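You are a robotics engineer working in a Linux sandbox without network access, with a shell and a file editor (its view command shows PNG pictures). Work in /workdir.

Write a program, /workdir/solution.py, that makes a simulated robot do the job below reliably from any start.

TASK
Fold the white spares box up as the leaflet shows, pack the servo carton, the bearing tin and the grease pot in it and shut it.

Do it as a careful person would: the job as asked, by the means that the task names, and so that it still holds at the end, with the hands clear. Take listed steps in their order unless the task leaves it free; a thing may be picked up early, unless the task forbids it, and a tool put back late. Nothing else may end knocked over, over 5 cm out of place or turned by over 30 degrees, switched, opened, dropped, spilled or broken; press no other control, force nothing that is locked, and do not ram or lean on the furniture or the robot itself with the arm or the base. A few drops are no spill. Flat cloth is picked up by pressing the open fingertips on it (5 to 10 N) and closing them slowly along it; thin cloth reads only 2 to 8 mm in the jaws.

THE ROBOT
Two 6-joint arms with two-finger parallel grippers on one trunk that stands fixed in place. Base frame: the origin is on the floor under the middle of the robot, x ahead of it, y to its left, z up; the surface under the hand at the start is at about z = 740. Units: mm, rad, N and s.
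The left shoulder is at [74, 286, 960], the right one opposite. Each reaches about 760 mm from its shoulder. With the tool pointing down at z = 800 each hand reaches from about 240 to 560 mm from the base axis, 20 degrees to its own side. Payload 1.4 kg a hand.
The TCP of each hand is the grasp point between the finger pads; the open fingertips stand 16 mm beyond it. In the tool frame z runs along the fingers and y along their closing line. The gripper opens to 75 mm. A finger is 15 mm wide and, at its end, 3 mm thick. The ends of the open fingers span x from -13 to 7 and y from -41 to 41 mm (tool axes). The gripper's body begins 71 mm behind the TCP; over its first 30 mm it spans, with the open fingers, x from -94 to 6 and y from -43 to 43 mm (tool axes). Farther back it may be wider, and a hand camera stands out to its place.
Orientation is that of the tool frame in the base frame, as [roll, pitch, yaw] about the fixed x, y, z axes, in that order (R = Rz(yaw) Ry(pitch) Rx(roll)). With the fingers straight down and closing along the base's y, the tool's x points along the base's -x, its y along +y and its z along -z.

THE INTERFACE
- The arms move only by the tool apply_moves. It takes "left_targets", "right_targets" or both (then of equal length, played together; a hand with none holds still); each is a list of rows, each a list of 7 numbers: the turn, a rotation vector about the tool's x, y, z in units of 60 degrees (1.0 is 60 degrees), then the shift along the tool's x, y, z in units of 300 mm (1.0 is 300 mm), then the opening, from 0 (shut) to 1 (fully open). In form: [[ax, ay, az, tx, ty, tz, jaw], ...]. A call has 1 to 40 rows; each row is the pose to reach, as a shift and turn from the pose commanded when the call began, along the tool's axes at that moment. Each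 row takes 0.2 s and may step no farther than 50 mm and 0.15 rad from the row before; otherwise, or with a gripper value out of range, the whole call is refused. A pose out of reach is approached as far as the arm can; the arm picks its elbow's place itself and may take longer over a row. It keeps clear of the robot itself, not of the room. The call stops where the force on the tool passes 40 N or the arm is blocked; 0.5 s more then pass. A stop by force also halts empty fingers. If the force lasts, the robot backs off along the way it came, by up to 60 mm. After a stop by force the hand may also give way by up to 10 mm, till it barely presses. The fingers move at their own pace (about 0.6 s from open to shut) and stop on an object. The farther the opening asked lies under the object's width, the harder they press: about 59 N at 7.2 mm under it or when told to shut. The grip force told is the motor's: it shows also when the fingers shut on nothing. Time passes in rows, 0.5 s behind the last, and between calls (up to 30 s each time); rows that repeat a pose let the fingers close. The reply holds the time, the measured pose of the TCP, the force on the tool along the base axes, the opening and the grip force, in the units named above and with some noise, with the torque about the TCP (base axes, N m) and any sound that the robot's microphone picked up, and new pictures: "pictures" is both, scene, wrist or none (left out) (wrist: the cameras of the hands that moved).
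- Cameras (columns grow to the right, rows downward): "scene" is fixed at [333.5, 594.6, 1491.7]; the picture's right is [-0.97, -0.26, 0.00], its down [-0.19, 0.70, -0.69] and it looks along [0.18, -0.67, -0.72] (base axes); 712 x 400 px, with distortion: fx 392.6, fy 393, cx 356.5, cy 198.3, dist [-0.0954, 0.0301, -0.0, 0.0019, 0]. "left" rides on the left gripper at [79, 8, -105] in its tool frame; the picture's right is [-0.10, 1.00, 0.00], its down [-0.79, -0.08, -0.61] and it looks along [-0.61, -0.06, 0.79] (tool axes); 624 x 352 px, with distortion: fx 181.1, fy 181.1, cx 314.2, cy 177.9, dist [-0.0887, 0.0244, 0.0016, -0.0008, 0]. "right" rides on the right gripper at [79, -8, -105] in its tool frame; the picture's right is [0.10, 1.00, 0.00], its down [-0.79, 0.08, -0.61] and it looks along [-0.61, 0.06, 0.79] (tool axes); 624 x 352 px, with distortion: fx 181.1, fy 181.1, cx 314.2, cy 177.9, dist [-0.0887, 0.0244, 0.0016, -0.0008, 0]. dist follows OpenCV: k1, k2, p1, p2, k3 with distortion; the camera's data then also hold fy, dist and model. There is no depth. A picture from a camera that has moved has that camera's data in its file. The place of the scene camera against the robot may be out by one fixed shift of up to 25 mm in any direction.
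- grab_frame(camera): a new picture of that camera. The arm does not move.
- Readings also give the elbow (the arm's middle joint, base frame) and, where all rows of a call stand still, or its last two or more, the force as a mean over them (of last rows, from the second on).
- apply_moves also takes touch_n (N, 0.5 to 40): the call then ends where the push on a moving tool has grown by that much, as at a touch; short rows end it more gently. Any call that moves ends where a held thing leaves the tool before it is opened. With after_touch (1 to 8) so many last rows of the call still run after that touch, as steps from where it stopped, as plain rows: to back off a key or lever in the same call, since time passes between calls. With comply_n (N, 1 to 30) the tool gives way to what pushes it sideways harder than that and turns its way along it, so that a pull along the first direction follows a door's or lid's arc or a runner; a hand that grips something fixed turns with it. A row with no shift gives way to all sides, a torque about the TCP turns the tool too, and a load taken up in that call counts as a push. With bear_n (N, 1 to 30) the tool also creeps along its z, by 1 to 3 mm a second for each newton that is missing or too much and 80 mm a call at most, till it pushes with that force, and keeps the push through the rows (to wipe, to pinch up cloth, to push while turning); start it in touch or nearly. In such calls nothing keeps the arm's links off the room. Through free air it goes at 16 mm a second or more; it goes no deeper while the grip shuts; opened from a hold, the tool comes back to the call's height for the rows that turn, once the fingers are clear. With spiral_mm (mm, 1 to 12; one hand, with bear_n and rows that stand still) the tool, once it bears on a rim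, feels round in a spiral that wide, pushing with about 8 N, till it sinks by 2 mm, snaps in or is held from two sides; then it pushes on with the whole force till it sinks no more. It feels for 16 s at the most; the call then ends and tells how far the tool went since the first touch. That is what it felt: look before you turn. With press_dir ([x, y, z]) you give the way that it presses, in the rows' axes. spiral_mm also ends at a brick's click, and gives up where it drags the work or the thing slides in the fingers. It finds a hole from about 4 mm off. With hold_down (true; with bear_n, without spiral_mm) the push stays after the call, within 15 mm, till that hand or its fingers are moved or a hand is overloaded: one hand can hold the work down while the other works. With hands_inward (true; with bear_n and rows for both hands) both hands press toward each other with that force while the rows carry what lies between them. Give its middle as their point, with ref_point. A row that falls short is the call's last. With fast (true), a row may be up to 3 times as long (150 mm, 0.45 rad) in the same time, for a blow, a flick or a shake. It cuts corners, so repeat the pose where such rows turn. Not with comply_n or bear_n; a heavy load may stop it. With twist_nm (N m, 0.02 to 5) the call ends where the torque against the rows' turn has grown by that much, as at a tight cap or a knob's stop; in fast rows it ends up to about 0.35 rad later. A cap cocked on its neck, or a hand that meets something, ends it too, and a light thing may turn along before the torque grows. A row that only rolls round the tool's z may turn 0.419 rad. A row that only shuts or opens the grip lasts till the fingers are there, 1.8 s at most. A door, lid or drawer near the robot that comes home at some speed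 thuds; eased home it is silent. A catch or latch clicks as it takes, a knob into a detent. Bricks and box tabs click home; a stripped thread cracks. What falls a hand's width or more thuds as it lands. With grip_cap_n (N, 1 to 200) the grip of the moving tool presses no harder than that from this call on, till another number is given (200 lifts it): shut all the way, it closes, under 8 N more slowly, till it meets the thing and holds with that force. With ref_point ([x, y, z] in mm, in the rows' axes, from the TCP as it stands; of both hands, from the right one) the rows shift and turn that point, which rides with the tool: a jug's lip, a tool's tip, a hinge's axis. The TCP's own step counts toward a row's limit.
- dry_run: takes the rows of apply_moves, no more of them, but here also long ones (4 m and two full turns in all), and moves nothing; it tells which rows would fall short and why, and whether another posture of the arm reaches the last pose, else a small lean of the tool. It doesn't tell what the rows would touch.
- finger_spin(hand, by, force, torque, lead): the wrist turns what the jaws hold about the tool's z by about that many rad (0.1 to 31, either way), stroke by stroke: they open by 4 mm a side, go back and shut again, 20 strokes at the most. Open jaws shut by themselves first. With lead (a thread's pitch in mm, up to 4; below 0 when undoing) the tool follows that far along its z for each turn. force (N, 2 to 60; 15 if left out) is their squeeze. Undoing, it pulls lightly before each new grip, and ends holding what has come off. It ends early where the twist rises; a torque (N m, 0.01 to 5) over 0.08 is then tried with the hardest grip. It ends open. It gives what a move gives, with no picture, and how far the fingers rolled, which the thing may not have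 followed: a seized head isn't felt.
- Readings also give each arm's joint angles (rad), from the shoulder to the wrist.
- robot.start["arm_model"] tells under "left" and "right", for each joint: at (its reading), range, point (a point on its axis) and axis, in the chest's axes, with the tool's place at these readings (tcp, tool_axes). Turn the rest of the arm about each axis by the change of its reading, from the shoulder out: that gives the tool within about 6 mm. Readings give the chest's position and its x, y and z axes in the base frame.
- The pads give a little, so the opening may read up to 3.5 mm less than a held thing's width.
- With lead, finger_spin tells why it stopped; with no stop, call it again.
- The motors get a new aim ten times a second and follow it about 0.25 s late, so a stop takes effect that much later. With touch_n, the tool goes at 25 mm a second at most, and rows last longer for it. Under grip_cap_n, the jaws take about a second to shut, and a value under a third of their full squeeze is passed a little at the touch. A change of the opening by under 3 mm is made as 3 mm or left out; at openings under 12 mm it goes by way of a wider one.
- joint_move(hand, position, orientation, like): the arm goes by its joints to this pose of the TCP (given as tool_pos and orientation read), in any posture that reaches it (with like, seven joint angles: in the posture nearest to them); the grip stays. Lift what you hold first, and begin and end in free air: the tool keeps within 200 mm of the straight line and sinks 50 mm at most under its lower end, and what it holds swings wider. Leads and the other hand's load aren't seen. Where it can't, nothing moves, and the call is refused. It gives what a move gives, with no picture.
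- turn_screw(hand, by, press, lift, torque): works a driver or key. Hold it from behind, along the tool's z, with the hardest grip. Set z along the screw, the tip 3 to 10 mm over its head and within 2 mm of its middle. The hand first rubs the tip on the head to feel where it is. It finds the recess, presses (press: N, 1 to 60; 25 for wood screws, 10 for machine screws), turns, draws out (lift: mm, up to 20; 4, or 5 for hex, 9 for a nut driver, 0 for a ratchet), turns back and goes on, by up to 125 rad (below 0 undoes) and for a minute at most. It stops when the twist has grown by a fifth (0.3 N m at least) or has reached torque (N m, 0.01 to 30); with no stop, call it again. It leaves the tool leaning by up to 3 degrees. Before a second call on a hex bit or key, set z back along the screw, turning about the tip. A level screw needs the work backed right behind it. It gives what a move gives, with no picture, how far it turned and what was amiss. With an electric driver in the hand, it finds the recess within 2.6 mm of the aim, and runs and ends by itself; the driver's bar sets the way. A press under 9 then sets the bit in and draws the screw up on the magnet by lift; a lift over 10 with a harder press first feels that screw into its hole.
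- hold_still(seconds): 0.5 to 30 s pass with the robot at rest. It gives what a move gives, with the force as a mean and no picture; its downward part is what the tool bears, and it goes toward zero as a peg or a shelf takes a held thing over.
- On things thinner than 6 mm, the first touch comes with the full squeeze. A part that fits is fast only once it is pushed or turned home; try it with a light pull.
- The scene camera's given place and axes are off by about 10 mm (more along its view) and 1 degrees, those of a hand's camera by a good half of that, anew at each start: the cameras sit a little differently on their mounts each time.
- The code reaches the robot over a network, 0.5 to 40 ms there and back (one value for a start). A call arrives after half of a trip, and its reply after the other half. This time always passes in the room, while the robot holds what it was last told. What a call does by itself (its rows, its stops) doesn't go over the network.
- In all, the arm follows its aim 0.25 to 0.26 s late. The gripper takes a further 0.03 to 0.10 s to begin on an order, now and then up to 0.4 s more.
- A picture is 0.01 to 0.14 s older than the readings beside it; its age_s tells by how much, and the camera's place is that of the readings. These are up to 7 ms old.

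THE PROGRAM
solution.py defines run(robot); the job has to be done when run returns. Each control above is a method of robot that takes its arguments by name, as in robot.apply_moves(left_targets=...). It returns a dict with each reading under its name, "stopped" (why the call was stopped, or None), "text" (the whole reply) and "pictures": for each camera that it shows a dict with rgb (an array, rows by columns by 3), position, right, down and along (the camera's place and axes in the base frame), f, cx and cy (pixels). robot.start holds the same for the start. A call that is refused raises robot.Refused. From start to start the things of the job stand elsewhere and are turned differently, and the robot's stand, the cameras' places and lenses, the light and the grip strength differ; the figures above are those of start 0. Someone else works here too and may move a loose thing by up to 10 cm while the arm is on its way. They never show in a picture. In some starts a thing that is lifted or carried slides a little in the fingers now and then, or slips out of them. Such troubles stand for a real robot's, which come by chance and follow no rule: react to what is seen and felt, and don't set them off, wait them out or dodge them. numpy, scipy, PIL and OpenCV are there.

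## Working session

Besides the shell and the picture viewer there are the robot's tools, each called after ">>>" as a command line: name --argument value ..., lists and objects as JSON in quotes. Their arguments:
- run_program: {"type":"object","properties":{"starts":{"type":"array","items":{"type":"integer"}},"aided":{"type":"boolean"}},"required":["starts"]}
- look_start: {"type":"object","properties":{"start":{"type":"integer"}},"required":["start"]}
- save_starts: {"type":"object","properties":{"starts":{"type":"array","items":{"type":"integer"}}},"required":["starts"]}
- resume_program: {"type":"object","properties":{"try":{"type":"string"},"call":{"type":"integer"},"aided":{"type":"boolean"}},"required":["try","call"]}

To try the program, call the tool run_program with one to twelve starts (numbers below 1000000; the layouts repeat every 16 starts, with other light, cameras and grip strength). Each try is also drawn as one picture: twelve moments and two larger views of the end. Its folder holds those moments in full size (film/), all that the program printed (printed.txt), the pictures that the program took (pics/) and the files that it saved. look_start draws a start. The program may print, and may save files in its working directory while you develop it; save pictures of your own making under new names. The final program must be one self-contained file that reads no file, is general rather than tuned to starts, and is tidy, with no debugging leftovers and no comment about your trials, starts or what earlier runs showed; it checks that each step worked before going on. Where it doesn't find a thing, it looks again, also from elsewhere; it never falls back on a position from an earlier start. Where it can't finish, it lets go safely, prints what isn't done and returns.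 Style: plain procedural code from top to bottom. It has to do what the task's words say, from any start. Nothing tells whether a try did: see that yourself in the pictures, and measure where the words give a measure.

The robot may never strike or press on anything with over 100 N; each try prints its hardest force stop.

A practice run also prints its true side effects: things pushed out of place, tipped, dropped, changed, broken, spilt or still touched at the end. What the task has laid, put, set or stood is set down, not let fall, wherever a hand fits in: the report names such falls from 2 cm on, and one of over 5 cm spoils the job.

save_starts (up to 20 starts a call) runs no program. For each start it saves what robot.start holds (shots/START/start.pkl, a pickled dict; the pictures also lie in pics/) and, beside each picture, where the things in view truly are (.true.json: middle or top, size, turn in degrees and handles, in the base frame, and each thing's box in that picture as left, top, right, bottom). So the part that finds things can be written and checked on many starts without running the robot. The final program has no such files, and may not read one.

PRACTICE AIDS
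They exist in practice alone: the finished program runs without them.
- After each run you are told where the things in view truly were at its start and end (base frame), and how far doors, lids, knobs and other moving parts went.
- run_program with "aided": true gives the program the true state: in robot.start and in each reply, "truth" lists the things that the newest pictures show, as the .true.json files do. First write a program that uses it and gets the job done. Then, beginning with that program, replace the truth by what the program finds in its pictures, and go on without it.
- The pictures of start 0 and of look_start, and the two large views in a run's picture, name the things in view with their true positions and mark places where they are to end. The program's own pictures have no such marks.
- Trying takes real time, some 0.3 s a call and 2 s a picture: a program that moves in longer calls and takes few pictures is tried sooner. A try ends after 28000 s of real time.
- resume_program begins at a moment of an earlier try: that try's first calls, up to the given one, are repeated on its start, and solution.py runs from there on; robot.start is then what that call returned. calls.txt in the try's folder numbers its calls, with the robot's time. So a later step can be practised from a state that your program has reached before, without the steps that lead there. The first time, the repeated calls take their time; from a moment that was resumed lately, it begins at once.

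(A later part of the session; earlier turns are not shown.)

```bash
cd /workdir; sed -n 260,420p src/e_fold.py; sed -n '/^def jobs/,$p' src/f_lid.py | head -5; sed -n '/^def shut_box/,$p' src/f_lid.py | head -5; tail -130 src/f_lid.py
```

```text
def rolled():
    return fold("front") > 78 and curl() > 160


def roll_front():
    """Bend the inner wall over the ears and down, and close it up to the front wall."""
    other, hand = S["hands"]
    wall, bend = fold("front"), curl()

    def pose(wall, bend, lever, forward=0.0, down=0.0, wide=False, off=0):
        """One fingertip on the inner wall, the other behind the front wall."""
        slope, lean = wall + bend, np.interp(wall + bend, (175, 245), (34, 3))
        y, z = front_chain(wall, 0.65 * bend, 0.35 * bend, lever) - (1.5 + off) * way2(90 - slope)
        jaw = (vec(y + 74.1, z - 1.5) @ way2(90 - wall) + 1.5) / np.sin(np.radians(wall + lean))
        return at(-6, y, z, 0, (0, lean), 48 if wide else jaw, (0, forward, -down), 1)

    hold(other, -14, 30, 0, (0, -28))
    first = pose(wall, bend, 23, wide=True, off=18)
    travel({hand: [raised(first, 125)]})
    move({hand: [first]}, grip_cap_n=14)
    for name, degrees, spread in (("front", 45, 15), ("top", 48, 6), ("inner", fold("inner") + 20, 25)):
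        expect(name, degrees, spread)
    stations = ((50, 72, 1.8, 0.7), (65, 78, 2.6, 1.2), (80, 85, 3.2, 2))
    steer(hand, [pose(a, max(b, bend + 2), 23, forward, down, True) for a, b, forward, down in stations if a > wall],
          4, 1)
    for _ in range(3):
        # With the inner wall eased, the ears slip out from under it.
        steer(hand, [pose(88, 82, 31, 3.8, 1)], 3.5, 2)
        steer(hand, [pose(88, 95, 36, 2.5, 3.5), pose(88, 110, 37, 2, 5), pose(88, 124, 37, 2, 6)], 4, 2)
        if fingers(hand, 1)[2] < 43:
            break
        move({hand: [pose(88, 100, 36, 3, 3)]}, step=8)
    steer(hand, [pose(88, 137, 37, 2, 4.5), pose(89, 150, 37, 2, 3)], 4, 2)
    if fingers(hand, 1)[2] > 33 or opening(hand) > S["jaw"][hand] + 6:
        raise Trouble("the inner wall did not go down")
    lift_off(other)
    travel({other: [standing_by(other)]})
    move({hand: [at(-6, -65, 13, 0, (0, 0), 26, -UP)]}, step=6, rest=1)
    close_front()


def close_front():
    """Squeeze the inner wall to the front wall, and tip the hand to drive the tabs into their slots."""
    hand = S["hands"][1]

    def pose(jaw, down=0.0, lean=0.0):
        return at(-6, -69.5 - 0.4 * lean, 13 - 0.1 * lean, 0, (0, -lean), jaw, (0, 0, -down))

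    for _ in range(4):
        move({hand: [pose(26)]}, step=6, rest=1, grip_cap_n=200)
        move({hand: [pose(0)]}, rest=7, grip_cap_n=45)
        tsay("  %s j%.1f g%.0f" % (ints(fingers(hand)), opening(hand), S["reply"][hand + "_grip_force"]))  #D
        if not 11 < opening(hand) < 22:
            break
    if not 6 < opening(hand) < 11.5:
        raise Trouble("the inner wall did not close up to the front wall")
    for lean, down, grip in ((10, 9, 25), (20, 11, 25), (20, 3, 8)):
        move({hand: [pose(0, down, lean)]}, step=6, rest=2, grip_cap_n=grip)
        tsay("  lean %d %s j%.1f g%.0f" % (np.degrees(np.arcsin(-hand_pose(hand)[1][:, 2] @ plan_frame()[1][:, 1])), ints(fingers(hand)), opening(hand), S["reply"][hand + "_grip_force"]))  #D
    move({hand: [pose(0, 0, 20)]})
    move({hand: [pose(40, 0, 20)]}, rest=2, grip_cap_n=200)
    move({hand: [pose(40, 0, 8)] + [at(-6, -71, z, 0, (0, 0), JAW) for z in (18, 19, 20, 40, 85)]}, step=20)
    may_spring_back()
    for name, degrees in (("front", 90), ("top", 82), ("inner", 97)):
        know(name, degrees)
    for side in (-1, 1):
        expect(panel("side", side), 89, 3)
        expect(panel("front ear", side), 90, 1)


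def locked():
    """Whether the front stands rolled and its tabs were heard to click, or have stood several tries."""
    return rolled() and (S["clicks"] > 1 or S["presses"] > 3)


def lock_front():
    """Roll the front; then press on it till its tabs click home, and squeeze it again if they don't."""
    hand = S["hands"][1]
    if not rolled():
        return roll_front()
    travel({hand: [at(-6, -71, 72, 0)]})
    for down in (5, 16, 25):
        move({hand: [at(-6, -71, 56, 0, (0, 0), 0, (0, 0, -down))]}, step=6, rest=2)
        tsay("  %s" % ints(fingers(hand)))  #D
    S["presses"] += 1
    lift_off(hand)
    if S["clicks"] < 2:
        move({hand: [at(-6, -70, z, 0, (0, 0), 40) for z in (85, 30)]})
        close_front()


def front_grip(x, z, jaw, turn, down=0.0, lean=0, place=None):
    return at(x, -70.6, z, turn, (lean, 0), jaw, (0, 0, -down), frame=plan_frame(place))


def pinch_front(x, down=0.0, lean=0, turn=None):
    """Take the rolled front wall between the fingers."""
    hand = S["hands"][1]
    if turn is None:
        turn = min((0, 180), key=lambda turn: wrist_turn(hand, front_grip(x, 22, 0, turn)))
    travel({hand: [front_grip(x, 85, 45, turn, 0, lean)]})
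    move({hand: [front_grip(x, 22, 45, turn, 0, lean)]})
    move({hand: [front_grip(x, 22, 5, turn, 0, lean)]}, rest=4)
    if not 5.5 < opening(hand) < 16:
        raise Trouble("the fingers did not get the front wall")
    if down:
        move({hand: [front_grip(x, 21, 5, turn, down, lean)]})


def press_ears():
    """Bend the back ears right round to their walls, so that they stay clear of the back crease."""
    hand, other = S["hands"]
    pinch_front(0, 10, 20)
    for side, angle in zip((-1, 1), ear_angles(1)):
        def pose(degrees, force=0.0, z=30):
            c, s = way2(degrees)
            return at((91.5 - 43 * s) * side, 70.7 + 43 * c, z, -90, (6 * side, -39), 0,
                      (-force * side * c, -force * s, 0))

        if angle < 90:
            expect(panel("back ear", side), 95, 15)
            travel({hand: [pose(angle - 35, z=85)]})
            move({hand: [pose(angle - 35), pose(70, 0.3), pose(100, 1), pose(125, 1.6),
                         pose(150, 2.2), pose(168, 3.5)]}, step=10, rest=20)
            tsay("  pressed %s" % ints(fingers(hand)))  #D
            move({hand: [pose(150), pose(120), pose(95), pose(70), pose(65, z=85)]}, step=15)
    travel({hand: [standing_by(hand)]})
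    let_go(other)


def slide_box(goal, x=0):
    """Slide and turn the box by its front wall, as far toward a place as the wrist turns."""
    hand, start, change = S["hands"][1], S["x"][PLACE], way_to(goal)
    places = [start + f * change for f in np.linspace(0, 1, 9)]
    counts = {turn: np.cumprod([wrist_turn(hand, front_grip(x, 23, 5, turn, place=place)) < 102
                                for place in places]).sum()
              for turn in (0, 180)}
    turn = max(counts, key=counts.get)
    pinch_front(x, turn=turn)
    loosen_box(12, 5)
    move({hand: [front_grip(x, 23, 5, turn, place=place) for place in places[:counts[turn]]]}, step=15, rest=1)
    S["x"][PLACE] = places[counts[turn] - 1]
    let_go(hand)
def shut_box():
    S["place"] = None
    persist("shut the lid", lambda: wings_in() and lid_slope() > 174, work_on_lid, tries=13)
    park(*HANDS)

    tsay("  open")  #D
    move({h: [on_wing(side, 92, 62, 90, 60, 24, aside=29), on_wing(side, 92, 62, 90, 60, 28, aside=58)]
          for h, side in sides.items()}, step=10)
    tsay("  off")  #D
    move({h: [raised(on_wing(side, 84, 45, 90, 60, 28, aside=66), 185)] for h, side in sides.items()})


def push_lid():
    """Cradle the corner of lid and flap between the fingers and push it down into the box, the flap inward."""
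    hand, other = S["hands"]

    def cradle(total, inward=0.0, down=0.0, out=0.0, width=34):
        elevation = np.interp(total, (145, 165, 180), (104, 112, 100))
        corner = vec(74.1, 1.5) + 51 * way2(84) + 137.5 * way2(total) + 2 * way2(total - 45)
        q, p = width * way2(total - elevation)
        y, z = corner + (q * way2(total + 90) - p * way2(total)) / 2 + out * way2(elevation + 20)
        return at(0, y, z, 0, (0, elevation - 90), width, (0, inward, -down))

    park(other)
    total = lid_slope()
    expect("lid", 90, 15)
    know("back", 84, 3)
    if total < 170:
        travel({hand: [raised(aimed_pose(hand), 190), cradle(total, out=45, width=46)]})
        move({hand: [cradle(total, out=10, width=42), cradle(total, 1), cradle(total, 1.5, 2)]}, step=10, rest=1)
        for slope, inward, down in ((150, 1.5, 3), (157, 2, 3), (165, 2, 4), (171, 1, 5)):
            if slope > total:
                move({hand: [cradle(slope, inward, down)]}, step=8, rest=1)
                tsay("  %d %s" % (slope, ints((hand_pose(hand)[0] - aimed_pose(hand)[0]) @ plan_frame()[1])))  #D
        lift_off(hand, height=105)
        loosen_box(6, 1)
    travel({hand: [raised(aimed_pose(hand), max(fingers(hand)[2], 105)), at(0, -38, 105, 0, (0, 8))]})
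    move({hand: [at(0, -38, 66, 0, (0, 8)), at(0, -38, 52, 0, (0, 8), 0, (0, 0, -10))]}, step=10, rest=10)
    tsay("  pressed %s" % ints(fingers(hand)))  #D
    lift_off(hand, height=120)


def work_on_lid():
    if not wings_in():
        return tuck_wings() if lies_at(S["shut place"], 22, 10) else turn_box()
    push_lid()


# -------------------------------------------------------------------- the job

def get_ready():
    S["tag"] = "find"  #D
    find_blank()
    learn_mounts()
    meet_blank()
    survey([(30, 20, 80, 40, 0)])
    gauge()  #D
    S["tag"] = "clear"  #D
    clear_table()
    S["tag"] = "drag"  #D
    meet_blank()
    settle_blank()
    gauge()  #D
    observe()
    checkpoint("ready")  #D


def fold_body():
    S["place"] = S["blank place"] if fold(panel("side", 1)) < 70 else S["body place"]
    for side in (1, -1):
        persist("fold up side wall %d" % side, lambda: fold(panel("side", side)) > 70, fold_side, side, tries=10)
        S["place"] = S["body place"]
        persist("slide the box back", lambda: rolled() or lies_at(S["place"], 14, 6), drag_blank, S["place"])
    persist("lift the edge of the front", lambda: rolled() or front_edge()[1] > 14, lift_front_edge)
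    for end in (1, -1):
        persist("fold in the ears %d" % end, lambda: min(ear_angles(end)) >= 62, fold_ears, end)
    persist("raise the front", lambda: fold("front") > 24, raise_front)
    persist("crease the top of the front", lambda: fold("top") > 30 and curl() > 48, crease_top)
    for side in (1, -1):
        if fold(panel("side", side)) < 77 and not rolled():
            attempt("set a side wall upright", right_side, side)
            observe()
    persist("roll the front over and lock it", locked, lock_front, tries=12)
    persist("press the back ears in", lambda: min(ear_angles(1)) > 88, press_ears)


def fold_lid():
    S["stage"], S["place"] = "lid", S["lid place"]
    persist("slide the box over", lambda: lies_at(S["place"], 20, 6), slide_box, S["place"])
    if fold("flap") < 15:
        persist("raise the back wall", lambda: fold("back") > 27, raise_lid, 112)
    if fold("flap") <= 88:
        persist("lay the lid down", lambda: fold("back") < 12, flatten_lid)
    persist("fold the flap", lambda: fold("flap") > 88, fold_flap, tries=10)
    persist("raise the lid", lambda: fold("back") > 32, raise_lid, 120)


def pack_box():
    S["place"] = None
    persist("turn the box", lambda: lies_at(S["shut place"], 14, 6), turn_box)
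    S["stage"], S["place"] = "turned", S["shut place"]
    persist("pack the parts", lambda: all(map(packed, PARTS)), pack)


def shut_box():
    S["place"] = None
    persist("shut the lid", lambda: wings_in() and lid_slope() > 174, work_on_lid, tries=13)
    park(*HANDS)


def look_afresh():
    """Doubt every fold that nothing holds in place, and look again."""
    free = ["back", "lid"] * (S["stage"] != "body") + ["side-", "side+", "front"] * (not locked())
    for name in free + ["back ear-", "back ear+"]:
        expect(name, fold(name), 16)
    observe()


def run(robot):
    jobs = [("lay the flat box ready", get_ready), ("fold the walls", fold_body), ("fold the lid", fold_lid),
            ("pack the parts", pack_box), ("shut the box", shut_box)]
    begin(robot)
    try:
        while jobs:
            aim, job = jobs[0]
            if not attempt(aim, job):
                if job is not get_ready:
                    look_afresh()
                job()
            jobs.pop(0)
        print("The box is folded, packed and shut.")
    except Exception as trouble:
        fatal(trouble)  #D
        withdraw()
        print("Gave up: %s.  Not done: %s." % (trouble, ", ".join(aim for aim, _ in jobs)))
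```

```bash
cd /workdir; sed -n 1445,1456p runs/073_start67/solution.py; sed -n '/^def survey/,/^def parts/p' src/d_ready.py | head -230
```

```text
        c, s = way2(tilt)
        tip, tool, _, _ = at(*(vec(*crease, z + s * width / 2) + way * (inner + c * width / 2)), heading, lean)
        load = np.r_[-UP * down, spin * c * width / 2 * (down + 2 * lift)]
        return tip, rot(spin * np.radians(tilt)) @ tool, jaw, load

    inner = length + 8 - JAW
    come_over(hand, raised(pose(inner, -2, JAW, JAW), 75))
    move({hand: [pose(inner, -2, JAW, JAW, 12), pose(inner, -2, JAW, JAW), pose(inner, -2.3, JAW, JAW, CARD, 16, -6)]})
    move({hand: [pose(inner, -2.3, JAW - 8, 0, CARD, 16, -6)]}, rest=4, grip_cap_n=6)
    move({hand: [pose(inner, -2.3, JAW - 8, 0, CARD, 25, -6)]})
    move({hand: [pose(inner, -2.3, JAW - 8, 0, CARD, 25, -6)]}, rest=1, grip_cap_n=15)
    width = opening(hand)
def survey(views):
    """Look at the flat blank from some sides, to learn where the hands truly are."""
    for hand, other in (HANDS, HANDS[::-1]):
        park(other)
        for x, y, z, turn, lean in views:
            side, (box_x, box_y) = SIDE[hand], S["x"][PLACE[:2]]
            travel({hand: [over(hand, max(box_x, 350) + x, box_y + y * side, z, turn * side, (0, lean * side))]})
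            measure(snap(hand))


def drag_blank(goal):
    """Slide the blank to a place with a fingertip of each hand on it."""
    start, change, spots = S["x"][PLACE], way_to(goal), {}
    for hand, y in zip(S["hands"], (200, -155) if front_edge()[1] < 7 else (235, 0)):
        middle = at(0, y, 0, 0, frame=plan_frame(start + change / 2))[0]
        spots[hand] = (np.clip(400 - middle[0], -55, 55) if y else -10, y)

    def pose(hand, share, z, force=0.0, pull=0.0):
        point, ahead = (at(*spots[hand], z, 0, frame=plan_frame(start + f * change))[0] for f in (share, share + 0.01))
        return (*over(hand, *point[:2], z, jaw=0)[:3], pull * unit(ahead - point) - force * UP)

    travel({hand: [pose(hand, 0, 110)] for hand in HANDS})
    move({hand: [pose(hand, 0, CARD - 2), pose(hand, 0, CARD - 2, 6)] for hand in HANDS}, rest=1)
    low = {hand: hand_pose(hand)[0][2] - TABLE for hand in HANDS}
    move({hand: [pose(hand, f, low[hand], 6, 3.5) for f in (0.03, 0.25, 0.5, 0.75, 1.05)] for hand in HANDS},
         step=14, rest=1)
    lift_off(*HANDS, height=110)
    S["x"][PLACE] = start + change
    loosen_box(12, 4)


def settle_blank():
    """Bring the blank to its place, and finish measuring the arms there."""
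    for _ in range(10):
        if lies_at(S["blank place"], 14, 4):
            survey([(-10, 0, 150, 0, 0), (40, 20, 70, 40, 0), (-20, -50, 70, -50, -15), (20, 40, 90, 70, -20)])
        if lies_at(S["blank place"], 18, 5):
            S["cov"][:BOX], S["cov"][:, :BOX] = 0, 0
            S["cov"][range(BOX), range(BOX)] = 1e-10
            return
        attempt("slide the flat box", drag_blank, S["blank place"])
        meet_blank()
    raise Trouble("could not move the flat box to where the hands reach it")


# -------------------------------------------------------------- the three parts

def find_parts(names):
    """Look over the table with the right hand until these parts are found."""
    missing = list(names)
    for x, y in ((420, -230), (340, -140), (480, -320), (480, -110), (330, -330), (400, 20)):
        travel({"right": [over("right", x, y, 195)]})
        shot = snap("right")
        for name in list(missing):
            found = find_part(shot, name)
            if found is not None:
                S["parts"][name] = found[0]
                missing.remove(name)
                spotted(name, found)  #D
        if not missing:
            return
    raise Trouble("the %s was not found" % missing[0])


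def inside(name, margin=0.0):
    """Whether a part lies on the box's floor, clear of where the wings and the flap go."""
    origin, axes = plan_frame()
    x, y, _ = ((part_corners(name, S["parts"][name]) - origin) @ axes).T
    return np.abs(x).max() < 81 + margin and -54 - margin < y.min() and y.max() < 68 + margin


def grasp_for(name):
    """The pose round a part that comes easily to the arm and keeps clear of the chest and of other things."""
    x, y, yaw = S["parts"][name]
    length, width = PARTS[name][:2]
    ahead, boxed = bearing("right", vec(x, y))[0], S["stage"] == "turned" and inside(name, 25)
    others = np.vstack([part_corners(other, place) for other, place in S["parts"].items() if other != name])[:, :2]
    if S["stage"] == "turned":
        origin, axes = plan_frame()
        walls = EDGE_PLACE[EDGE_PANEL == 0] * vec(1, 0.95, 1) @ axes.T + origin
        others = np.vstack([others, walls[:, :2]])
    turns = np.arange(-90, 91, 15) if length == width else (np.degrees(yaw) - ahead + 90) % 180 - vec(270, 90, -90)
    jaw, options = width + (14 if boxed else 22), []
    for turn in turns[np.abs(turns) < 104]:
        for lean in (-10, 0, 12, 24)[:2 if x > 330 else 4]:
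            pose = reachable("right", over("right", x, y, 4 + CARD * boxed, turn, -lean * way2(ahead + turn), jaw))
            q = joints_for("right", pose, home_joints("right", pose[0]))
            solid = np.vstack(arm_parts("right", q, jaw)[:5])
            chest = np.maximum(solid[:, 0] - 160, solid[:, 2] - 872).min()
            pads = corners((5, -8, -20, -40)[:3 + boxed], (-jaw / 2 - 3, jaw / 2 + 3), (0,))
            spots = (pose[0] + pads @ pose[1].T)[:, :2]
            room = np.linalg.norm(spots[:, None] - others, axis=2).min()
            cost = abs(turn) / 90 + lean / 30 + 12 * abs(pose[1][2, 1]) + max(28 - chest, 0) / 3 + max(12 - room, 0) / 2
            options.append((cost, pose))
    return min(options, key=lambda option: option[0])[1]


def carry_part(name, point, heading, height):
    """Pick a part up, carry it just high enough and set it down at a point."""
    hand, width = "right", PARTS[name][1]
    S["fallen"].discard(name)
    past_lid = []
    if S["stage"] == "turned" and not inside(name, 25):
        past_lid = [over(hand, S["x"][BOX], S["x"][BOX + 1] - 170, height + 40)]
        travel({hand: past_lid})
    for _ in range(4):
        before = S["parts"][name]
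        travel({hand: [raised(grasp_for(name), 115, JAW), raised(grasp_for(name), 75, JAW)]})
        found = find_part(snap(hand), name)
        if found is None:
            find_parts([name])
            continue
        S["parts"][name] = found[0]
        spotted(name, found)  #D
        if np.hypot(*(found[0] - before)[:2]) < 15:
            break
    tip, tool, jaw, _ = grasp = grasp_for(name)
    move({hand: [raised(grasp, 58), (tip, tool, jaw, -1.5 * UP)]}, step=20)
    move({hand: [(tip, tool, 0, -UP)]}, rest=5, grip_cap_n=30)
    low, held = hand_pose(hand)[0][2] - TABLE, opening(hand)
    say("  grasp", name, held, low, ints(hand_pose(hand)[0] - tip))  #D
    if abs(held - width + 1) > 5:
        raise Trouble("the fingers did not get the " + name)
    S["fallen"].add(name)
    goal = (point + UP * low, about("z", heading - np.degrees(np.arctan2(-tool[1, 0], -tool[0, 0]))) @ tool, 0, -3 * UP)
    origin = (vec(*tip[:2], TABLE + low), tool, 0, -3 * UP)
    detour = [(pose[0], *goal[1:]) for pose in past_lid if point[1] > pose[0][1]]

    def carry(first, last):
        """Tells whether the part got down at the last pose."""
        way = [raised(pose, low + height) for pose in (first, first, *detour, last, last)]
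        try:
            move({hand: way + [last]}, step=25, rest=1, slips=0)
        except Trouble as trouble:
            if "left the tool" in str(trouble):
                raise
            return False
        if opening(hand) < held - 6:
            raise Trouble("the %s slipped out" % name)
        return hand_pose(hand)[0][2] < last[0][2] + 10

    arrived = carry(origin, goal)
    if not arrived:
        carry(aimed_pose(hand), origin)
    move({hand: [(*aimed_pose(hand)[:2], held + 11, -UP)]}, rest=2, grip_cap_n=200)
    S["fallen"].discard(name)
    lift_off(hand, height=height + 30)
    if not arrived:
        raise Trouble("something was in the way of the " + name)
    S["parts"][name] = vec(*point[:2], np.radians(heading))


def needed_room():
    """Points of the table that the box will pass over."""
    stops = [S["x"][PLACE], S["blank place"], S["lid place"]] if S["stage"] == "body" else [S["x"][PLACE]]
    places = [a + f * way_to(b, a) for a, b in zip(stops, stops[1:]) for f in np.linspace(0, 1, 7)]
    body = [S[key][:2] + radius * way2(angle) for key in ("lid place", "shut place")
            for angle in range(0, 360, 10) for radius in (40, 90, 130)]
    return np.vstack([blank_points(place) for place in places + [S["shut place"]]] + [body])


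def well_placed(point, room, margin):
    reach, gap = bearing("right", point)[1], np.linalg.norm(room - point[:2], axis=1).min()
    return point[0] > 320 - margin and reach < 485 + margin and gap > 72 - margin


def put_aside(name):
    """Move a part to the nearest spot that the box will not cover and that the hand reaches well."""
    room, here = needed_room(), S["parts"][name][:2]
    others = np.array([place[:2] for other, place in S["parts"].items() if other != name])
    spots = [spot[:2] for spot in corners(range(330, 580, 10), range(-385, -150, 10), (0,))
             if well_placed(spot, room, 0) and np.linalg.norm(others - spot[:2], axis=1).min() > 76]
    if not spots:
        raise Trouble("there is no free spot for the " + name)
    spot = min(spots, key=lambda spot: np.linalg.norm(spot - here))
    carry_part(name, vec(*spot, TABLE), bearing("right", spot)[0], 62 if S["stage"] == "turned" else 42)


def clear_table():
    """Move the parts out of the way of the folding."""
    park("left")
    for _ in range(7):
        find_parts(PARTS)
        room = needed_room()
        names = [name for name in PARTS if not well_placed(S["parts"][name], room, 12)]
        if not names:
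            return
        for name in sorted(names, key=lambda name: S["parts"][name][1]):
            if not attempt("move the %s aside" % name, put_aside, name):
                break
    raise Trouble("could not move the parts out of the way")


def check_packing():
    """Look into the box, and then over the table for what is not in it."""
    travel({"right": [at(15 * S["mirror"], 30, 150, 90 + 15 * S["mirror"], (0, 10), JAW)]})
    shot = snap("right")
    found = {name: find_part(shot, name) for name in PARTS}
    S["parts"].update({name: part[0] for name, part in found.items() if part is not None})
    [spotted(name, part) for name, part in found.items() if part is not None]  #D
    if None in found.values():
        find_parts([name for name in PARTS if found[name] is None])


def packed(name):
    """Whether a part is in the box and was set down there, not dropped."""
    return inside(name) and name not in S["fallen"]


def pack():
    park("left")
    check_packing()
    for name, x, y in (("grease pot", 0, -22), ("bearing tin", -42, 20), ("servo carton", 42, 20)):
        if not packed(name):
            if not inside(name, 25) and not well_placed(S["parts"][name], np.zeros((1, 2)), 25):
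                put_aside(name)
            carry_part(name, at(x * S["mirror"], y, CARD, 0)[0], np.degrees(S["x"][BOX + 5]) + 90, 62)
    check_packing()
```

```bash
cd /workdir; sed -n '/^def forward/,$p' src/a_core.py; cat dev/dry2.py
```

```text
def forward(hand, q):
    """Fingertip place, tool axes, and each joint's axis and point."""
    model = S["model"][hand]
    turn, shift, axes, points = np.eye(3), np.zeros(3), [], []
    for axis, point, angle in zip(model["axes"], model["points"], q - model["at"]):
        axes.append(turn @ axis)
        points.append(turn @ point + shift)
        step = rot(axis * angle)
        shift = shift + turn @ (point - step @ point)
        turn = turn @ step
    return turn @ model["tip"] + shift, turn @ model["tool"], np.array(axes), np.array(points)


def inverse(hand, tip, tool, q):
    """Joint angles for a pose, and by how much (mm) they miss it within the joints' range."""
    low, high = S["model"][hand]["range"].T
    for _ in range(40):
        now, axes_now, axes, points = forward(hand, q)
        error = np.r_[tip - now, 150 * rotvec(tool @ axes_now.T)]
        if np.abs(error).max() < 0.02:
            break
        jac = np.vstack([np.cross(axes, now - points).T, 150 * axes.T])
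        step = np.linalg.solve(jac.T @ jac + 10 * np.eye(6), jac.T @ error)
        q = np.clip(q + step * min(1.0, 0.3 / np.abs(step).max()), low, high)
    return q, float(np.linalg.norm(error))


def sag_levers(hand, q):
    """How the hand's weight loads each joint, in dm about its usual lever."""
    tip, tool, axes, points = forward(hand, q)
    levers = np.cross(axes, tip + tool @ vec(-40, 0, -110) - points)[:, 2]
    return (levers - vec(0, -400, -280, 0, 0, 0)) / 100


def true_joints(hand, q, x=None):
    x = S["x"] if x is None else x
    k = ARM[hand]
    return q + x[k:k + 6] + x[k + 6:k + 12] * sag_levers(hand, q)


def motor_joints(hand, tip, tool, q):
    """The readings at which the hand truly has this pose, and how far (mm) it falls short."""
    miss = 0.0
    for _ in range(2):
        off_tip, off_tool = forward(hand, true_joints(hand, q))[:2]
        read_tip, read_tool = forward(hand, q)[:2]
        q, miss = inverse(hand, tip + read_tip - off_tip, read_tool @ off_tool.T @ tool, q)
    off = true_joints(hand, q) - q
    for _ in range(2):
        now, axes_now, axes, points = forward(hand, q + off)
        jac = np.vstack([np.cross(axes, now - points).T, 150 * axes.T])
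        error = np.r_[tip - now, 150 * rotvec(tool @ axes_now.T)]
        if miss < 1:
            q = q + np.linalg.solve(jac.T @ jac + 10 * np.eye(6), jac.T @ error)
    return q, miss


def read_pose(hand, reply):
    tool = Rotation.from_euler("xyz", reply[hand + "_orientation"]).as_matrix()
    return np.array(reply[hand + "_tool_pos"]) + tool[:, 2] * TIP, tool


def read_joints(hand, reply=None):
    reply = reply or S["reply"]
    rough = np.array(reply[hand + "_joint angles"])[JOINTS]
    fine, miss = inverse(hand, *read_pose(hand, reply), rough)
    return fine if miss < 1 and np.abs(fine - rough).max() < 0.02 else rough


def wrench(load):
    """A force, or a force and a moment (N mm), as six numbers."""
    return np.r_[load, np.zeros(6 - len(load))]


def wind_up(hand, q, load):
    """How far the motors' aims must lie ahead for the fingertips to exert a load."""
    tip, _, axes, points = forward(hand, q)
    return np.hstack([np.cross(axes, tip - points), axes]) @ wrench(load) / STIFFNESS


def hand_pose(hand):
    """Where the hand truly is."""
    q = read_joints(hand)
    return forward(hand, true_joints(hand, q) - FLEX * wind_up(hand, q, S["push"][hand]))[:2]


def aimed_pose(hand):
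    """Where the hand was last sent."""
    return (*forward(hand, true_joints(hand, S["aim"][hand]))[:2], S["jaw"][hand], wrench(S["push"][hand]))


def begin(robot):
    start = robot.start
    S.update(robot=robot, reply=start, model={}, aim={}, sent={}, jaw={}, drift={}, push={}, mount={}, white={},
             parts={}, fallen=set(), rival=None, place=None, adrift=set(), clicks=0, presses=0)
    for hand in HANDS:
        model, chest = start["arm_model"][hand], np.array(start["chest position"])
        tool = Rotation.from_matrix(np.array(model["tool_axes"]).T).as_matrix()
        S["model"][hand] = {
            "at": np.array(model["at"])[JOINTS], "axes": unit(np.array(model["axis"])[JOINTS]),
            "points": np.array(model["point"])[JOINTS] + chest, "tool": tool,
            "tip": np.array(model["tcp"]) + chest + tool[:, 2] * TIP,
            "range": np.array(model["range"])[JOINTS] + vec(0.09, -0.09)}
        S["jaw"][hand] = start[hand + "_opening"]
        resync(hand)
    arm = [0.03, 0.04, 0.04, 0.06, 0.04, 0.03, 1e-5, 0.006, 0.006, 0.01, 0.01, 0.005, 6, 4, 7, 0.01, 0.01, 0.01]
    spread = arm + arm + [20] * 3 + [0.02] * 3 + [40, 40, 0.2, 0.001, 0.001, 3] + [0.004] * len(CREASES) + [1] * 12
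    S["x"], S["cov"] = np.zeros(STATES), np.diag(np.square(spread))


# ------------------------------------------------------------------ motion
# A pose is (fingertips' middle, tool axes, jaw opening, force that the tips exert).

def tool_axes(heading, lean=(0, 0)):
    """Fingers down, the hand's bulk toward heading (degrees), the tips swung toward lean (degrees)."""
    return rot(np.cross(-UP, np.radians(vec(*lean, 0)))) @ about("z", heading) @ DOWN


def home_joints(hand, tip):
    """A posture from which the usual solution for a pose is found."""
    out = tip - S["model"][hand]["points"][0]
    return vec(np.arctan2(out[1], out[0]) * S["model"][hand]["axes"][0][2], 0.8, 1.3, 0.9, 1.57, 0)


def reachable(hand, pose):
    """The pose, leaned outward as little as the arm needs to get there."""
    tip, tool = pose[:2]
    out = unit((tip - S["model"][hand]["points"][0]) * vec(1, 1, 0))
    for lean in range(0, 66, 2):
        leaned = rot(np.cross(-UP, out) * np.radians(lean)) @ tool
        q, miss = motor_joints(hand, tip, leaned, home_joints(hand, tip))
        if miss < 1 and q[2] > 0.58 and q[3] < S["model"][hand]["range"][3, 1] - 0.04:
            return (tip, leaned, *pose[2:])
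    raise Trouble("the %s hand does not reach %s" % (hand, np.round(tip)))


def joints_for(hand, pose, q):
    q, miss = motor_joints(hand, pose[0], pose[1], q)
    if miss > 3:
        raise Trouble("the %s hand does not reach %s" % (hand, np.round(pose[0])))
    return q


def toward(start, goal):
    """The pose, or as much of the way to it as one row may go."""
    shift, turn = goal[0] - start[0], rotvec(start[1].T @ goal[1])
    share = 1 / max(1.0, np.linalg.norm(shift) / 47, np.linalg.norm(turn) / 0.145)
    return start[0] + share * shift, start[1] @ rot(share * turn)


def row(sent, pose, jaw):
    (tip0, tool0), (tip, tool) = sent, pose
    shift = tool0.T @ (tip - tool[:, 2] * TIP - tip0 + tool0[:, 2] * TIP) / 300
    turn = rotvec(tool0.T @ tool) / (np.pi / 3)
    return [float(v) for v in (*turn, *shift, np.clip(jaw / JAW, 0, 1))]


def resync(hand):
    """Make the commanded pose a known one: that which the hand has now."""
    tip, tool = read_pose(hand, S["reply"])
    try:
        S["reply"] = S["robot"].joint_move(
            hand=hand, position=[float(v) for v in tip - tool[:, 2] * TIP],
            orientation=[float(v) for v in Rotation.from_matrix(tool).as_euler("xyz")])
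        S["adrift"].discard(hand)
    except S["robot"].Refused:
        S["adrift"].add(hand)
    S["sent"][hand], S["aim"][hand] = (tip, tool), read_joints(hand)
    S["drift"][hand], S["push"][hand] = np.zeros(6), np.zeros(3)


def play(tracks, slips=3, **options):
    """Run rows of (joints, jaw, force), leading the soft and sticky joints by what they need."""
    steps = {}
    for hand, track in tracks.items():
        before, pose, drift, steps[hand] = S["aim"][hand], S["sent"][hand], S["drift"][hand], []
        for q, jaw, force in track:
            drift = np.clip(drift + (q - before) / (0.25 * DEADBAND), -1, 1)
            lead = drift * DEADBAND + (1 + FLEX) * wind_up(hand, q, force)
            before, pose = q, toward(pose, forward(hand, q + lead))
            steps[hand].append((pose, jaw, q, drift, force))
    for first in range(0, max(map(len, steps.values())), 40):
        batch = {hand: steps[hand][first:first + 40] for hand in steps}
        rows = {hand + "_targets": [row(S["sent"][hand], pose, jaw) for pose, jaw, *_ in batch[hand]]
                for hand in steps}
        reply = S["reply"] = S["robot"].apply_moves(**rows, **options)
        for hand in steps:
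            S["sent"][hand], S["jaw"][hand], S["aim"][hand], S["drift"][hand], S["push"][hand] = batch[hand][-1]
        S["clicks"] += str(reply.get("heard")).count("click")
        note("move", reply)  #D
        short = [str(value) for key, value in reply.items() if "out of reach" in key]
        if reply["stopped"] or short:
            held = {hand: (S["aim"][hand], S["jaw"][hand], S["push"][hand]) for hand in HANDS}
            for hand in HANDS if reply["stopped"] else steps:
                resync(hand)
            slipped = re.search(r"row (\d+).*left the tool", reply["stopped"] or "")
            misses = [float(miss) for miss in re.findall(r"short by ([\d.]+) mm", str(short))]
            slight = not reply["stopped"] and max(misses, default=9) < 3
            if not (slipped or slight) or not slips:
                raise Trouble("a move ended early: %s" % (reply["stopped"] or short[0]))
            return play(resumed(tracks, first + (int(slipped[1]) if slipped else 40) - 1, held), slips - 1)


def resumed(tracks, index, held):
    """Tracks that go on from a row after a stop has made both arms go slack."""
    count = max(map(len, tracks.values()))
    index, rest = min(index, count - 1), {}
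    for hand in HANDS:
        track = tracks.get(hand, [held[hand]] * count)[index:]
        (q, jaw, force), start = track[0], S["aim"][hand]
        rest[hand] = [(start + f * (q - start), jaw, f * force) for f in np.linspace(0, 1, 9)[1:-1]] + track
    return rest


def move(paths, step=30.0, rest=0, **options):
    """Take each hand in straight lines through its poses, at most step mm to a row and slowly onto the table."""
    now = {hand: aimed_pose(hand) for hand in paths}
    tracks = {hand: [(S["aim"][hand],)] for hand in paths}
    for i in range(max(map(len, paths.values()))):
        goal = {hand: path[min(i, len(path) - 1)] for hand, path in paths.items()}
        goal = {hand: (*reachable(hand, pose)[:3], wrench(pose[3])) for hand, pose in goal.items()}
        turns = {hand: rotvec(now[hand][1].T @ goal[hand][1]) for hand in paths}
        shares, rows = np.linspace(0, 1, 41), np.full(40, 1e-3)
        for hand in paths:
            shift, turn = np.linalg.norm(goal[hand][0] - now[hand][0]), np.linalg.norm(turns[hand])
            change = goal[hand][3] - now[hand][3]
            push = np.linalg.norm(change[:3]) + np.linalg.norm(change[3:]) / 200
            count = max(shift / step, shift / 40 + turn / 1.5 + push / 3.5, turn / 0.11 + push / 3.5, turn * 60 / step)
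            heights = np.linspace(*(pose[0][2] - TABLE + 6 * pose[3][2] for pose in (now[hand], goal[hand])), 41)
            rows = np.maximum(rows, np.maximum(count / 40, -np.diff(np.clip(heights, -7, 15)) / 4))
        rows = np.r_[0, np.cumsum(rows)]
        for hand in paths:
            for f in np.interp(np.linspace(0, rows[-1], int(np.ceil(rows[-1] - 1e-6)) + 1)[1:], rows, shares):
                tip, jaw, force = (now[hand][k] + f * (goal[hand][k] - now[hand][k]) for k in (0, 2, 3))
                q = joints_for(hand, (tip, now[hand][1] @ rot(f * turns[hand])), tracks[hand][-1][0])
                lead = np.linalg.norm(forward(hand, q + wind_up(hand, q, force))[0] - forward(hand, q)[0])
                tracks[hand].append((q, jaw, force * MOST_LEAD / max(lead, MOST_LEAD)))
        now = goal
    play({hand: track[1:] + track[-1:] * rest for hand, track in tracks.items()}, **options)


def travel(paths):
    """Take each hand through its poses in free air, by its joints."""
    tracks = {}
    for hand, path in paths.items():
        q, jaw, tracks[hand] = S["aim"][hand], S["jaw"][hand], []
        for pose in path:
            goal = joints_for(hand, reachable(hand, pose), home_joints(hand, pose[0]))
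            shares = np.linspace(0, 1, 41)
            way = [forward(hand, q + f * (goal - q))[:2] for f in shares]
            rows = np.cumsum([0] + [max(np.linalg.norm(b[0] - a[0]) / 38, np.linalg.norm(rotvec(a[1].T @ b[1])) / 0.115)
                                    + 1e-6 for a, b in zip(way, way[1:])])
            for f in np.interp(np.linspace(0, rows[-1], int(np.ceil(rows[-1])) + 1)[1:], rows, shares):
                tracks[hand].append((q + f * (goal - q), jaw + f * (pose[2] - jaw), np.zeros(3)))
            q, jaw = goal, pose[2]
    count = max(map(len, tracks.values()))
    play({hand: track + track[-1:] * (count - len(track)) for hand, track in tracks.items()})
    for hand in S["adrift"] & set(paths):
        resync(hand)
# offline clearance check on src: dry2.py mirror x0 'code'
import sys,pickle,collections,glob
import numpy as np
np.set_printoptions(precision=1,suppress=True,linewidth=170)
import os
def _sub(s):
    for p in filter(None,os.environ.get('SUB','').split(';;')): s=s.replace(*p.split('=>'))
    return s
for f in sorted(glob.glob('/workdir/src/[a-y]_*.py')): exec(compile(_sub(''.join(l if not l.rstrip().endswith('#D') else l[:len(l)-len(l.lstrip())]+'pass\n' for l in open(f))),f.split('/')[-1],'exec'))
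st=pickle.load(open('/workdir/shots/8/start.pkl','rb'))
class R: start=st; Refused=KeyError
def resync(h): S['sent'][h],S['aim'][h],S['drift'][h],S['push'][h]=read_pose(h,st),read_joints(h),np.zeros(6),np.zeros(3)
begin(R)
nop=lambda *a,**k:None
note=say=tsay=checkpoint=resync=spotted=mishap=gauge=nop
ints=lambda v:''
class DD(dict):
    def __missing__(s,k): return np.zeros(3)
S['reply']=DD(); S['robot'].hold_still=nop
def opening(h):
    f=sys._getframe(1).f_code.co_name
    if f=='carry_part': return PARTS[sys._getframe(1).f_locals['name']][1]
    return {'close_front':9,'crease_top':3,'nip':sys._getframe(1).f_locals.get('length',0)+18,'pinch_front':9,'take_wing':3}.get(f,S['jaw'][h])
def read_joints(h,r=None): return S['aim'][h]
def hand_pose(h): return aimed_pose(h)[:2]
def snap(c): return None
def find_part(s,n): return (S['parts'][n],1)
def measure(s): return True
def observe(): travel({h:[viewpoint(h)] for h in HANDS})
NM=['tip','finger','fback','body','cyl','cam','stick','j5','wrist','fore']; RAD=np.array([4,12,14,18,31,17,7,49,53,40.])
def spheres(h,q,jaw):
    tip,Rm,ax,P=forward(h,q); out=[]
    T=lambda *v:tip+Rm@vec(*v)
    for s in(-1,1):
        out+=[(0,T(0,s*(jaw/2+1),-4)),(1,T(-10,s*(jaw/2+2),-35)),(2,T(-8,s*(jaw/2+8),-70)),(2,T(-45,s*(jaw/2+8),-68)),(2,T(-80,s*(jaw/2+8),-80))]
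        out+=[(3,T(x,s*25,-105)) for x in(-12,-44,-76)]
    out+=[(4,T(-44,0,-z)) for z in(125,155,185)]
    out+=[(5,T(86,8*SIDE[h],-131))]+[(6,T(-44+130*f,8*SIDE[h]*f,-165+34*f)) for f in(.4,.6,.8)]
    out+=[(7,P[4]),(8,P[3]),(8,(P[3]+P[4])/2)]
    e=P[2]; u=unit(P[3]-e); n=np.cross(u,ax[2])
    out+=[(9,P[3]+(e-P[3])*f+n*60*f*.8) for f in(.15,.3,.45,.6)]
    return np.array([k for k,_ in out]),np.array([p for _,p in out])
def beam(h,q,jaw):
    k,p=spheres(h,q,jaw); d=np.hypot(np.maximum(p[:,0]-157,0),np.maximum(p[:,2]-875,0))-RAD[k]; d[(k==9)|(k<4)]=999
    tip,Rm=forward(h,q)[:2]; c=tip+corners((-94,6),(-65,65),(-80,-100))@Rm.T; e=np.maximum(c[:,0]-157,c[:,2]-875).min()
    return (e,h[0]+'box') if e<d.min() else (d.min(),h[0]+NM[k[d.argmin()]])
def plate(frames,name,p):
    o,A=frames[name]; l=(p-o)@A; ol=PANELS[name][3].astype(np.float32)
    d=np.array([max(0,-cv2.pointPolygonTest(ol,(float(a),float(b)),True)) for a,b in l[:,:2]])
    return np.hypot(d,l[:,2])-1.5
REP=collections.OrderedDict(); ROWS=collections.Counter(); XS=[None]
def rec(k,v,w):
    d=REP.setdefault(S.get('tag'),{})
    if k not in d or v<d[k][0]:
        f=sys._getframe(2); ch=[]
        while f and f.f_code.co_name!='<module>':
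            if f.f_code.co_name not in('play','move','travel','go','step'): ch.append('%s:%d'%(f.f_code.co_name,f.f_lineno))
            f=f.f_back
        d[k]=(v,w+('@'+'<'.join(ch[:2]) if k!='far' and v<(45 if k=='arms' else 15) else ''))
_reach=reachable
def reachable(h,p):
    r=_reach(h,p); a=np.degrees(np.linalg.norm(rotvec(r[1]@p[1].T)))
    if a>1 and sys._getframe(1).f_code.co_name!='grasp_for': rec('lean',-a,h[0])
    return r
PAN=True
def play(tracks,**o):
    fr=panel_frames(XS[0] if XS[0] is not None else S['x']); n=max(map(len,tracks.values())); ROWS[S.get('tag')]+=n+2.5
    free=sys._getframe(1).f_code.co_name=='travel'
    for i in range(n):
        for h,t in tracks.items():
            def led(q,f): return forward(h,q+wind_up(h,q,f)*1.07)[:2]
            a,b=led(S['aim'][h],S['push'][h]),led(t[i][0],t[i][2])
            rec('row',50-np.linalg.norm(b[0]-b[1][:,2]*16-a[0]+a[1][:,2]*16),h[0]+'mm'); rec('row',(.15-np.linalg.norm(rotvec(a[1].T@b[1])))*333,h[0]+'rad')
            S['aim'][h],S['jaw'][h],S['push'][h]=t[i]
        sp={h:spheres(h,S['aim'][h],S['jaw'][h]) for h in HANDS}
        (k,p),(k2,p2)=sp['left'],sp['right']; d=np.linalg.norm(p[:,None]-p2,axis=2)-RAD[k][:,None]-RAD[k2]
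        a,b=np.unravel_index(d.argmin(),d.shape); rec('arms',d.min(),NM[k[a]]+'/'+NM[k2[b]])
        def led(h):
            q=S['aim'][h]; return q+wind_up(h,q,S['push'][h])*1.07
        (k,p),(k2,p2)=[spheres(h,led(h),S['jaw'][h]) for h in HANDS]; d=np.linalg.norm(p[:,None]-p2,axis=2)-RAD[k][:,None]-RAD[k2]
        a,b=np.unravel_index(d.argmin(),d.shape); rec('arms',d.min(),'C:'+NM[k[a]]+'/'+NM[k2[b]]+'#%d/%d'%(i,n))
        if os.environ.get('V') and d.min()<float(os.environ['V']): print(S['tag'],sys._getframe(2).f_lineno,i,n,round(d.min()),NM[k[a]],NM[k2[b]],(p[a]-plan_frame()[0])@plan_frame()[1],(p2[b]-plan_frame()[0])@plan_frame()[1])
        for h,kk,pp in (('left',k,p),('right',k2,p2)):
            q=led(h); lo,hi=S['model'][h]['range'].T; m=np.minimum(q-lo,hi-q)+.05; rec('joint',100*m.min(),'C:%s%d'%(h[0],m.argmin()+1))
            a,b=beam(h,q,S['jaw'][h]); rec('beam',a,'C:'+b)
        for h in tracks:
            k,p=sp[h]; q=S['aim'][h]; lo,hi=S['model'][h]['range'].T; m=np.minimum(q-lo,hi-q); rec('joint',100*m.min(),'%s%d'%(h[0],m.argmin()+1))
            rec('beam',*beam(h,q,S['jaw'][h]))
            d=p[:,0]+1.15*RAD[k]-.57*(p[:,2]-740); rec('far',-d.max(),h[0]+NM[k[d.argmax()]])
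            d=(p[:,2]-740-RAD[k]); d[k==0]=99; rec('table',d.min(),h[0]+NM[k[d.argmin()]])
            for name in PANELS:
                if (free or PAN) and (abs(fr[name][1][2,2])<.999 or fr[name][0][2]>745):
                    d=plate(fr,name,p)-RAD[k]
                    if d.min()<(12 if free else 0) and (free or k[d.argmin()]>1): rec(h[0]+('~' if free else ':')+name,d.min(),NM[k[d.argmin()]])
def report():
    for t,d in REP.items(): print('%-11s %3.0fs'%(t,ROWS[t]*.2),' '.join('%s=%d(%s)'%(k,v,w) for k,(v,w) in d.items() if v<{'arms':int(os.environ.get('ARMS',42)),'joint':8,'beam':30,'table':5,'row':2,'far':15-far}.get(k,99)))
def setf(**k):
    for n,v in k.items():
        for c in CREASES:
            if c.rstrip('+-')==n.replace('_',' '): expect(c,v,1)
def step(tag,f,*a,after={},**k):
    if ONLY and not any(tag.startswith(o) for o in ONLY):
        after=dict({'roll':dict(front=90,top=80,inner=99),'flatten':dict(back=4),'flapnip':dict(flap=19)}.get(tag,{}),**after)
        if tag=='flatten': S['stage']='lid'
        if tag[:4]=='turn': S['stage']='turned'; S['x'][PLACE]=S['shut place']
        if tag=='slide': S['x'][PLACE]=S['lid place']
        for n,v in after.items(): (setf(**{n:v}) if n not in CREASES else expect(n,v,1))
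        for h in HANDS: p=_reach(h,viewpoint(h)); S['aim'][h]=joints_for(h,p,home_joints(h,p[0]))
        return
    S['tag']=tag; XS[0]=S['x'].copy()
    try: f(*a)
    except Trouble as e:
        import traceback; print(tag,'TROUBLE',e,[(f.name,f.lineno) for f in traceback.extract_tb(e.__traceback__)][1:])
    for n,v in after.items(): (setf(**{n:v}) if n not in CREASES else expect(n,v,1))
    XS[0]=None; S['tag']=tag+'/obs'
    try: observe()
    except Trouble as e: print(tag,'obs TROUBLE',e)
def chain():
    for side in(1,-1):
        n=panel('side',side); step('nip%d'%side,fold_side,side,after={n:19}); step('side%d'%side,fold_side,side,after={n:84}); S['x'][PLACE]=S['body place']
    step('fnip',lift_front_edge,after={'top':5,'inner':17})
    step('ears1',fold_ears,1,after={'back_ear':72}); step('ears-1',fold_ears,-1,after={'front_ear':72})
    step('front',raise_front,after={'front':42,'top':9,'inner':20,'front_ear':85,'side':88})
    step('drag',drag_blank,S['body place']+vec(30,-60,.2)); step('drag2',drag_blank,S['body place'])
    step('fcrease',crease_top,after={'front':50,'top':35,'inner':24})
    step('right1',right_side,1); step('right-1',right_side,-1)
    step('roll',roll_front,after={'side':89,'front_ear':90}); step('pears',press_ears,after={'back_ear':93})
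    S['stage']='lid'
    step('slide',slide_box,S['lid place'],0); step('raise1',raise_lid,100,after={'back':48,'lid':0}); step('flatten',flatten_lid)
    step('flapnip',fold_flap); step('flap',fold_flap,after={'flap':98}); step('raise2',raise_lid,120,after={'back':50,'lid':10})
    step('turn',turn_box); step('turn2',turn_box); step('pack',pack); setf(back=42,lid=8); step('tuck',tuck_wings,after=dict(back=44,lid=26,wing=50)); step('turn3',turn_box); step('tuck2',tuck_wings,after=dict(back=84,lid=62,wing=88)); step('push',push_lid)
if __name__=='__main__':
    S['mirror']=m=int(sys.argv[1]); far=float(sys.argv[2]); near=float(sys.argv[3]); ONLY=sys.argv[4:]
    S['hands'],S['stage']=HANDS[::m],'body'
    depth = np.clip(near + 100, 385, 400)
    S["blank place"] = table_place(min(depth, far - 178), 30, 20)
    S["body place"] = table_place(min(float(os.environ.get('BX',396)), far - float(os.environ.get('BF',143))), 30, float(os.environ.get('BY',20)))
    S["lid place"] = table_place(min(depth, far - 140), -60, 0)
    S["shut place"] = table_place(min(depth - 18, far - 140), 0, -90); S["tuck depth"] = min(440, far - 92)
    if os.environ.get('CAL'):
        D=pickle.load(open(glob.glob('/workdir/runs/0'+os.environ['CAL'])[0]+'/log.pkl','rb')); S['model']=D['S']['model']; S['x'][:36]=D['S']['x'][:36]
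        if os.environ.get('AT'):
            S['body place']=[e['x'][PLACE] for e in D['log'] if e['tag']=='fold up side wall -1'][0]; print(S['body place']*(1,1,57.3))
    S['x'][PLACE]=S['blank place']
    S['parts']={'grease pot':vec(400,-340,0),'bearing tin':vec(480,-370,0),'servo carton':vec(520,-290,.4)}
    for h in HANDS: p=viewpoint(h); S['aim'][h]=joints_for(h,p,home_joints(h,p[0]))
    chain(); report()
```

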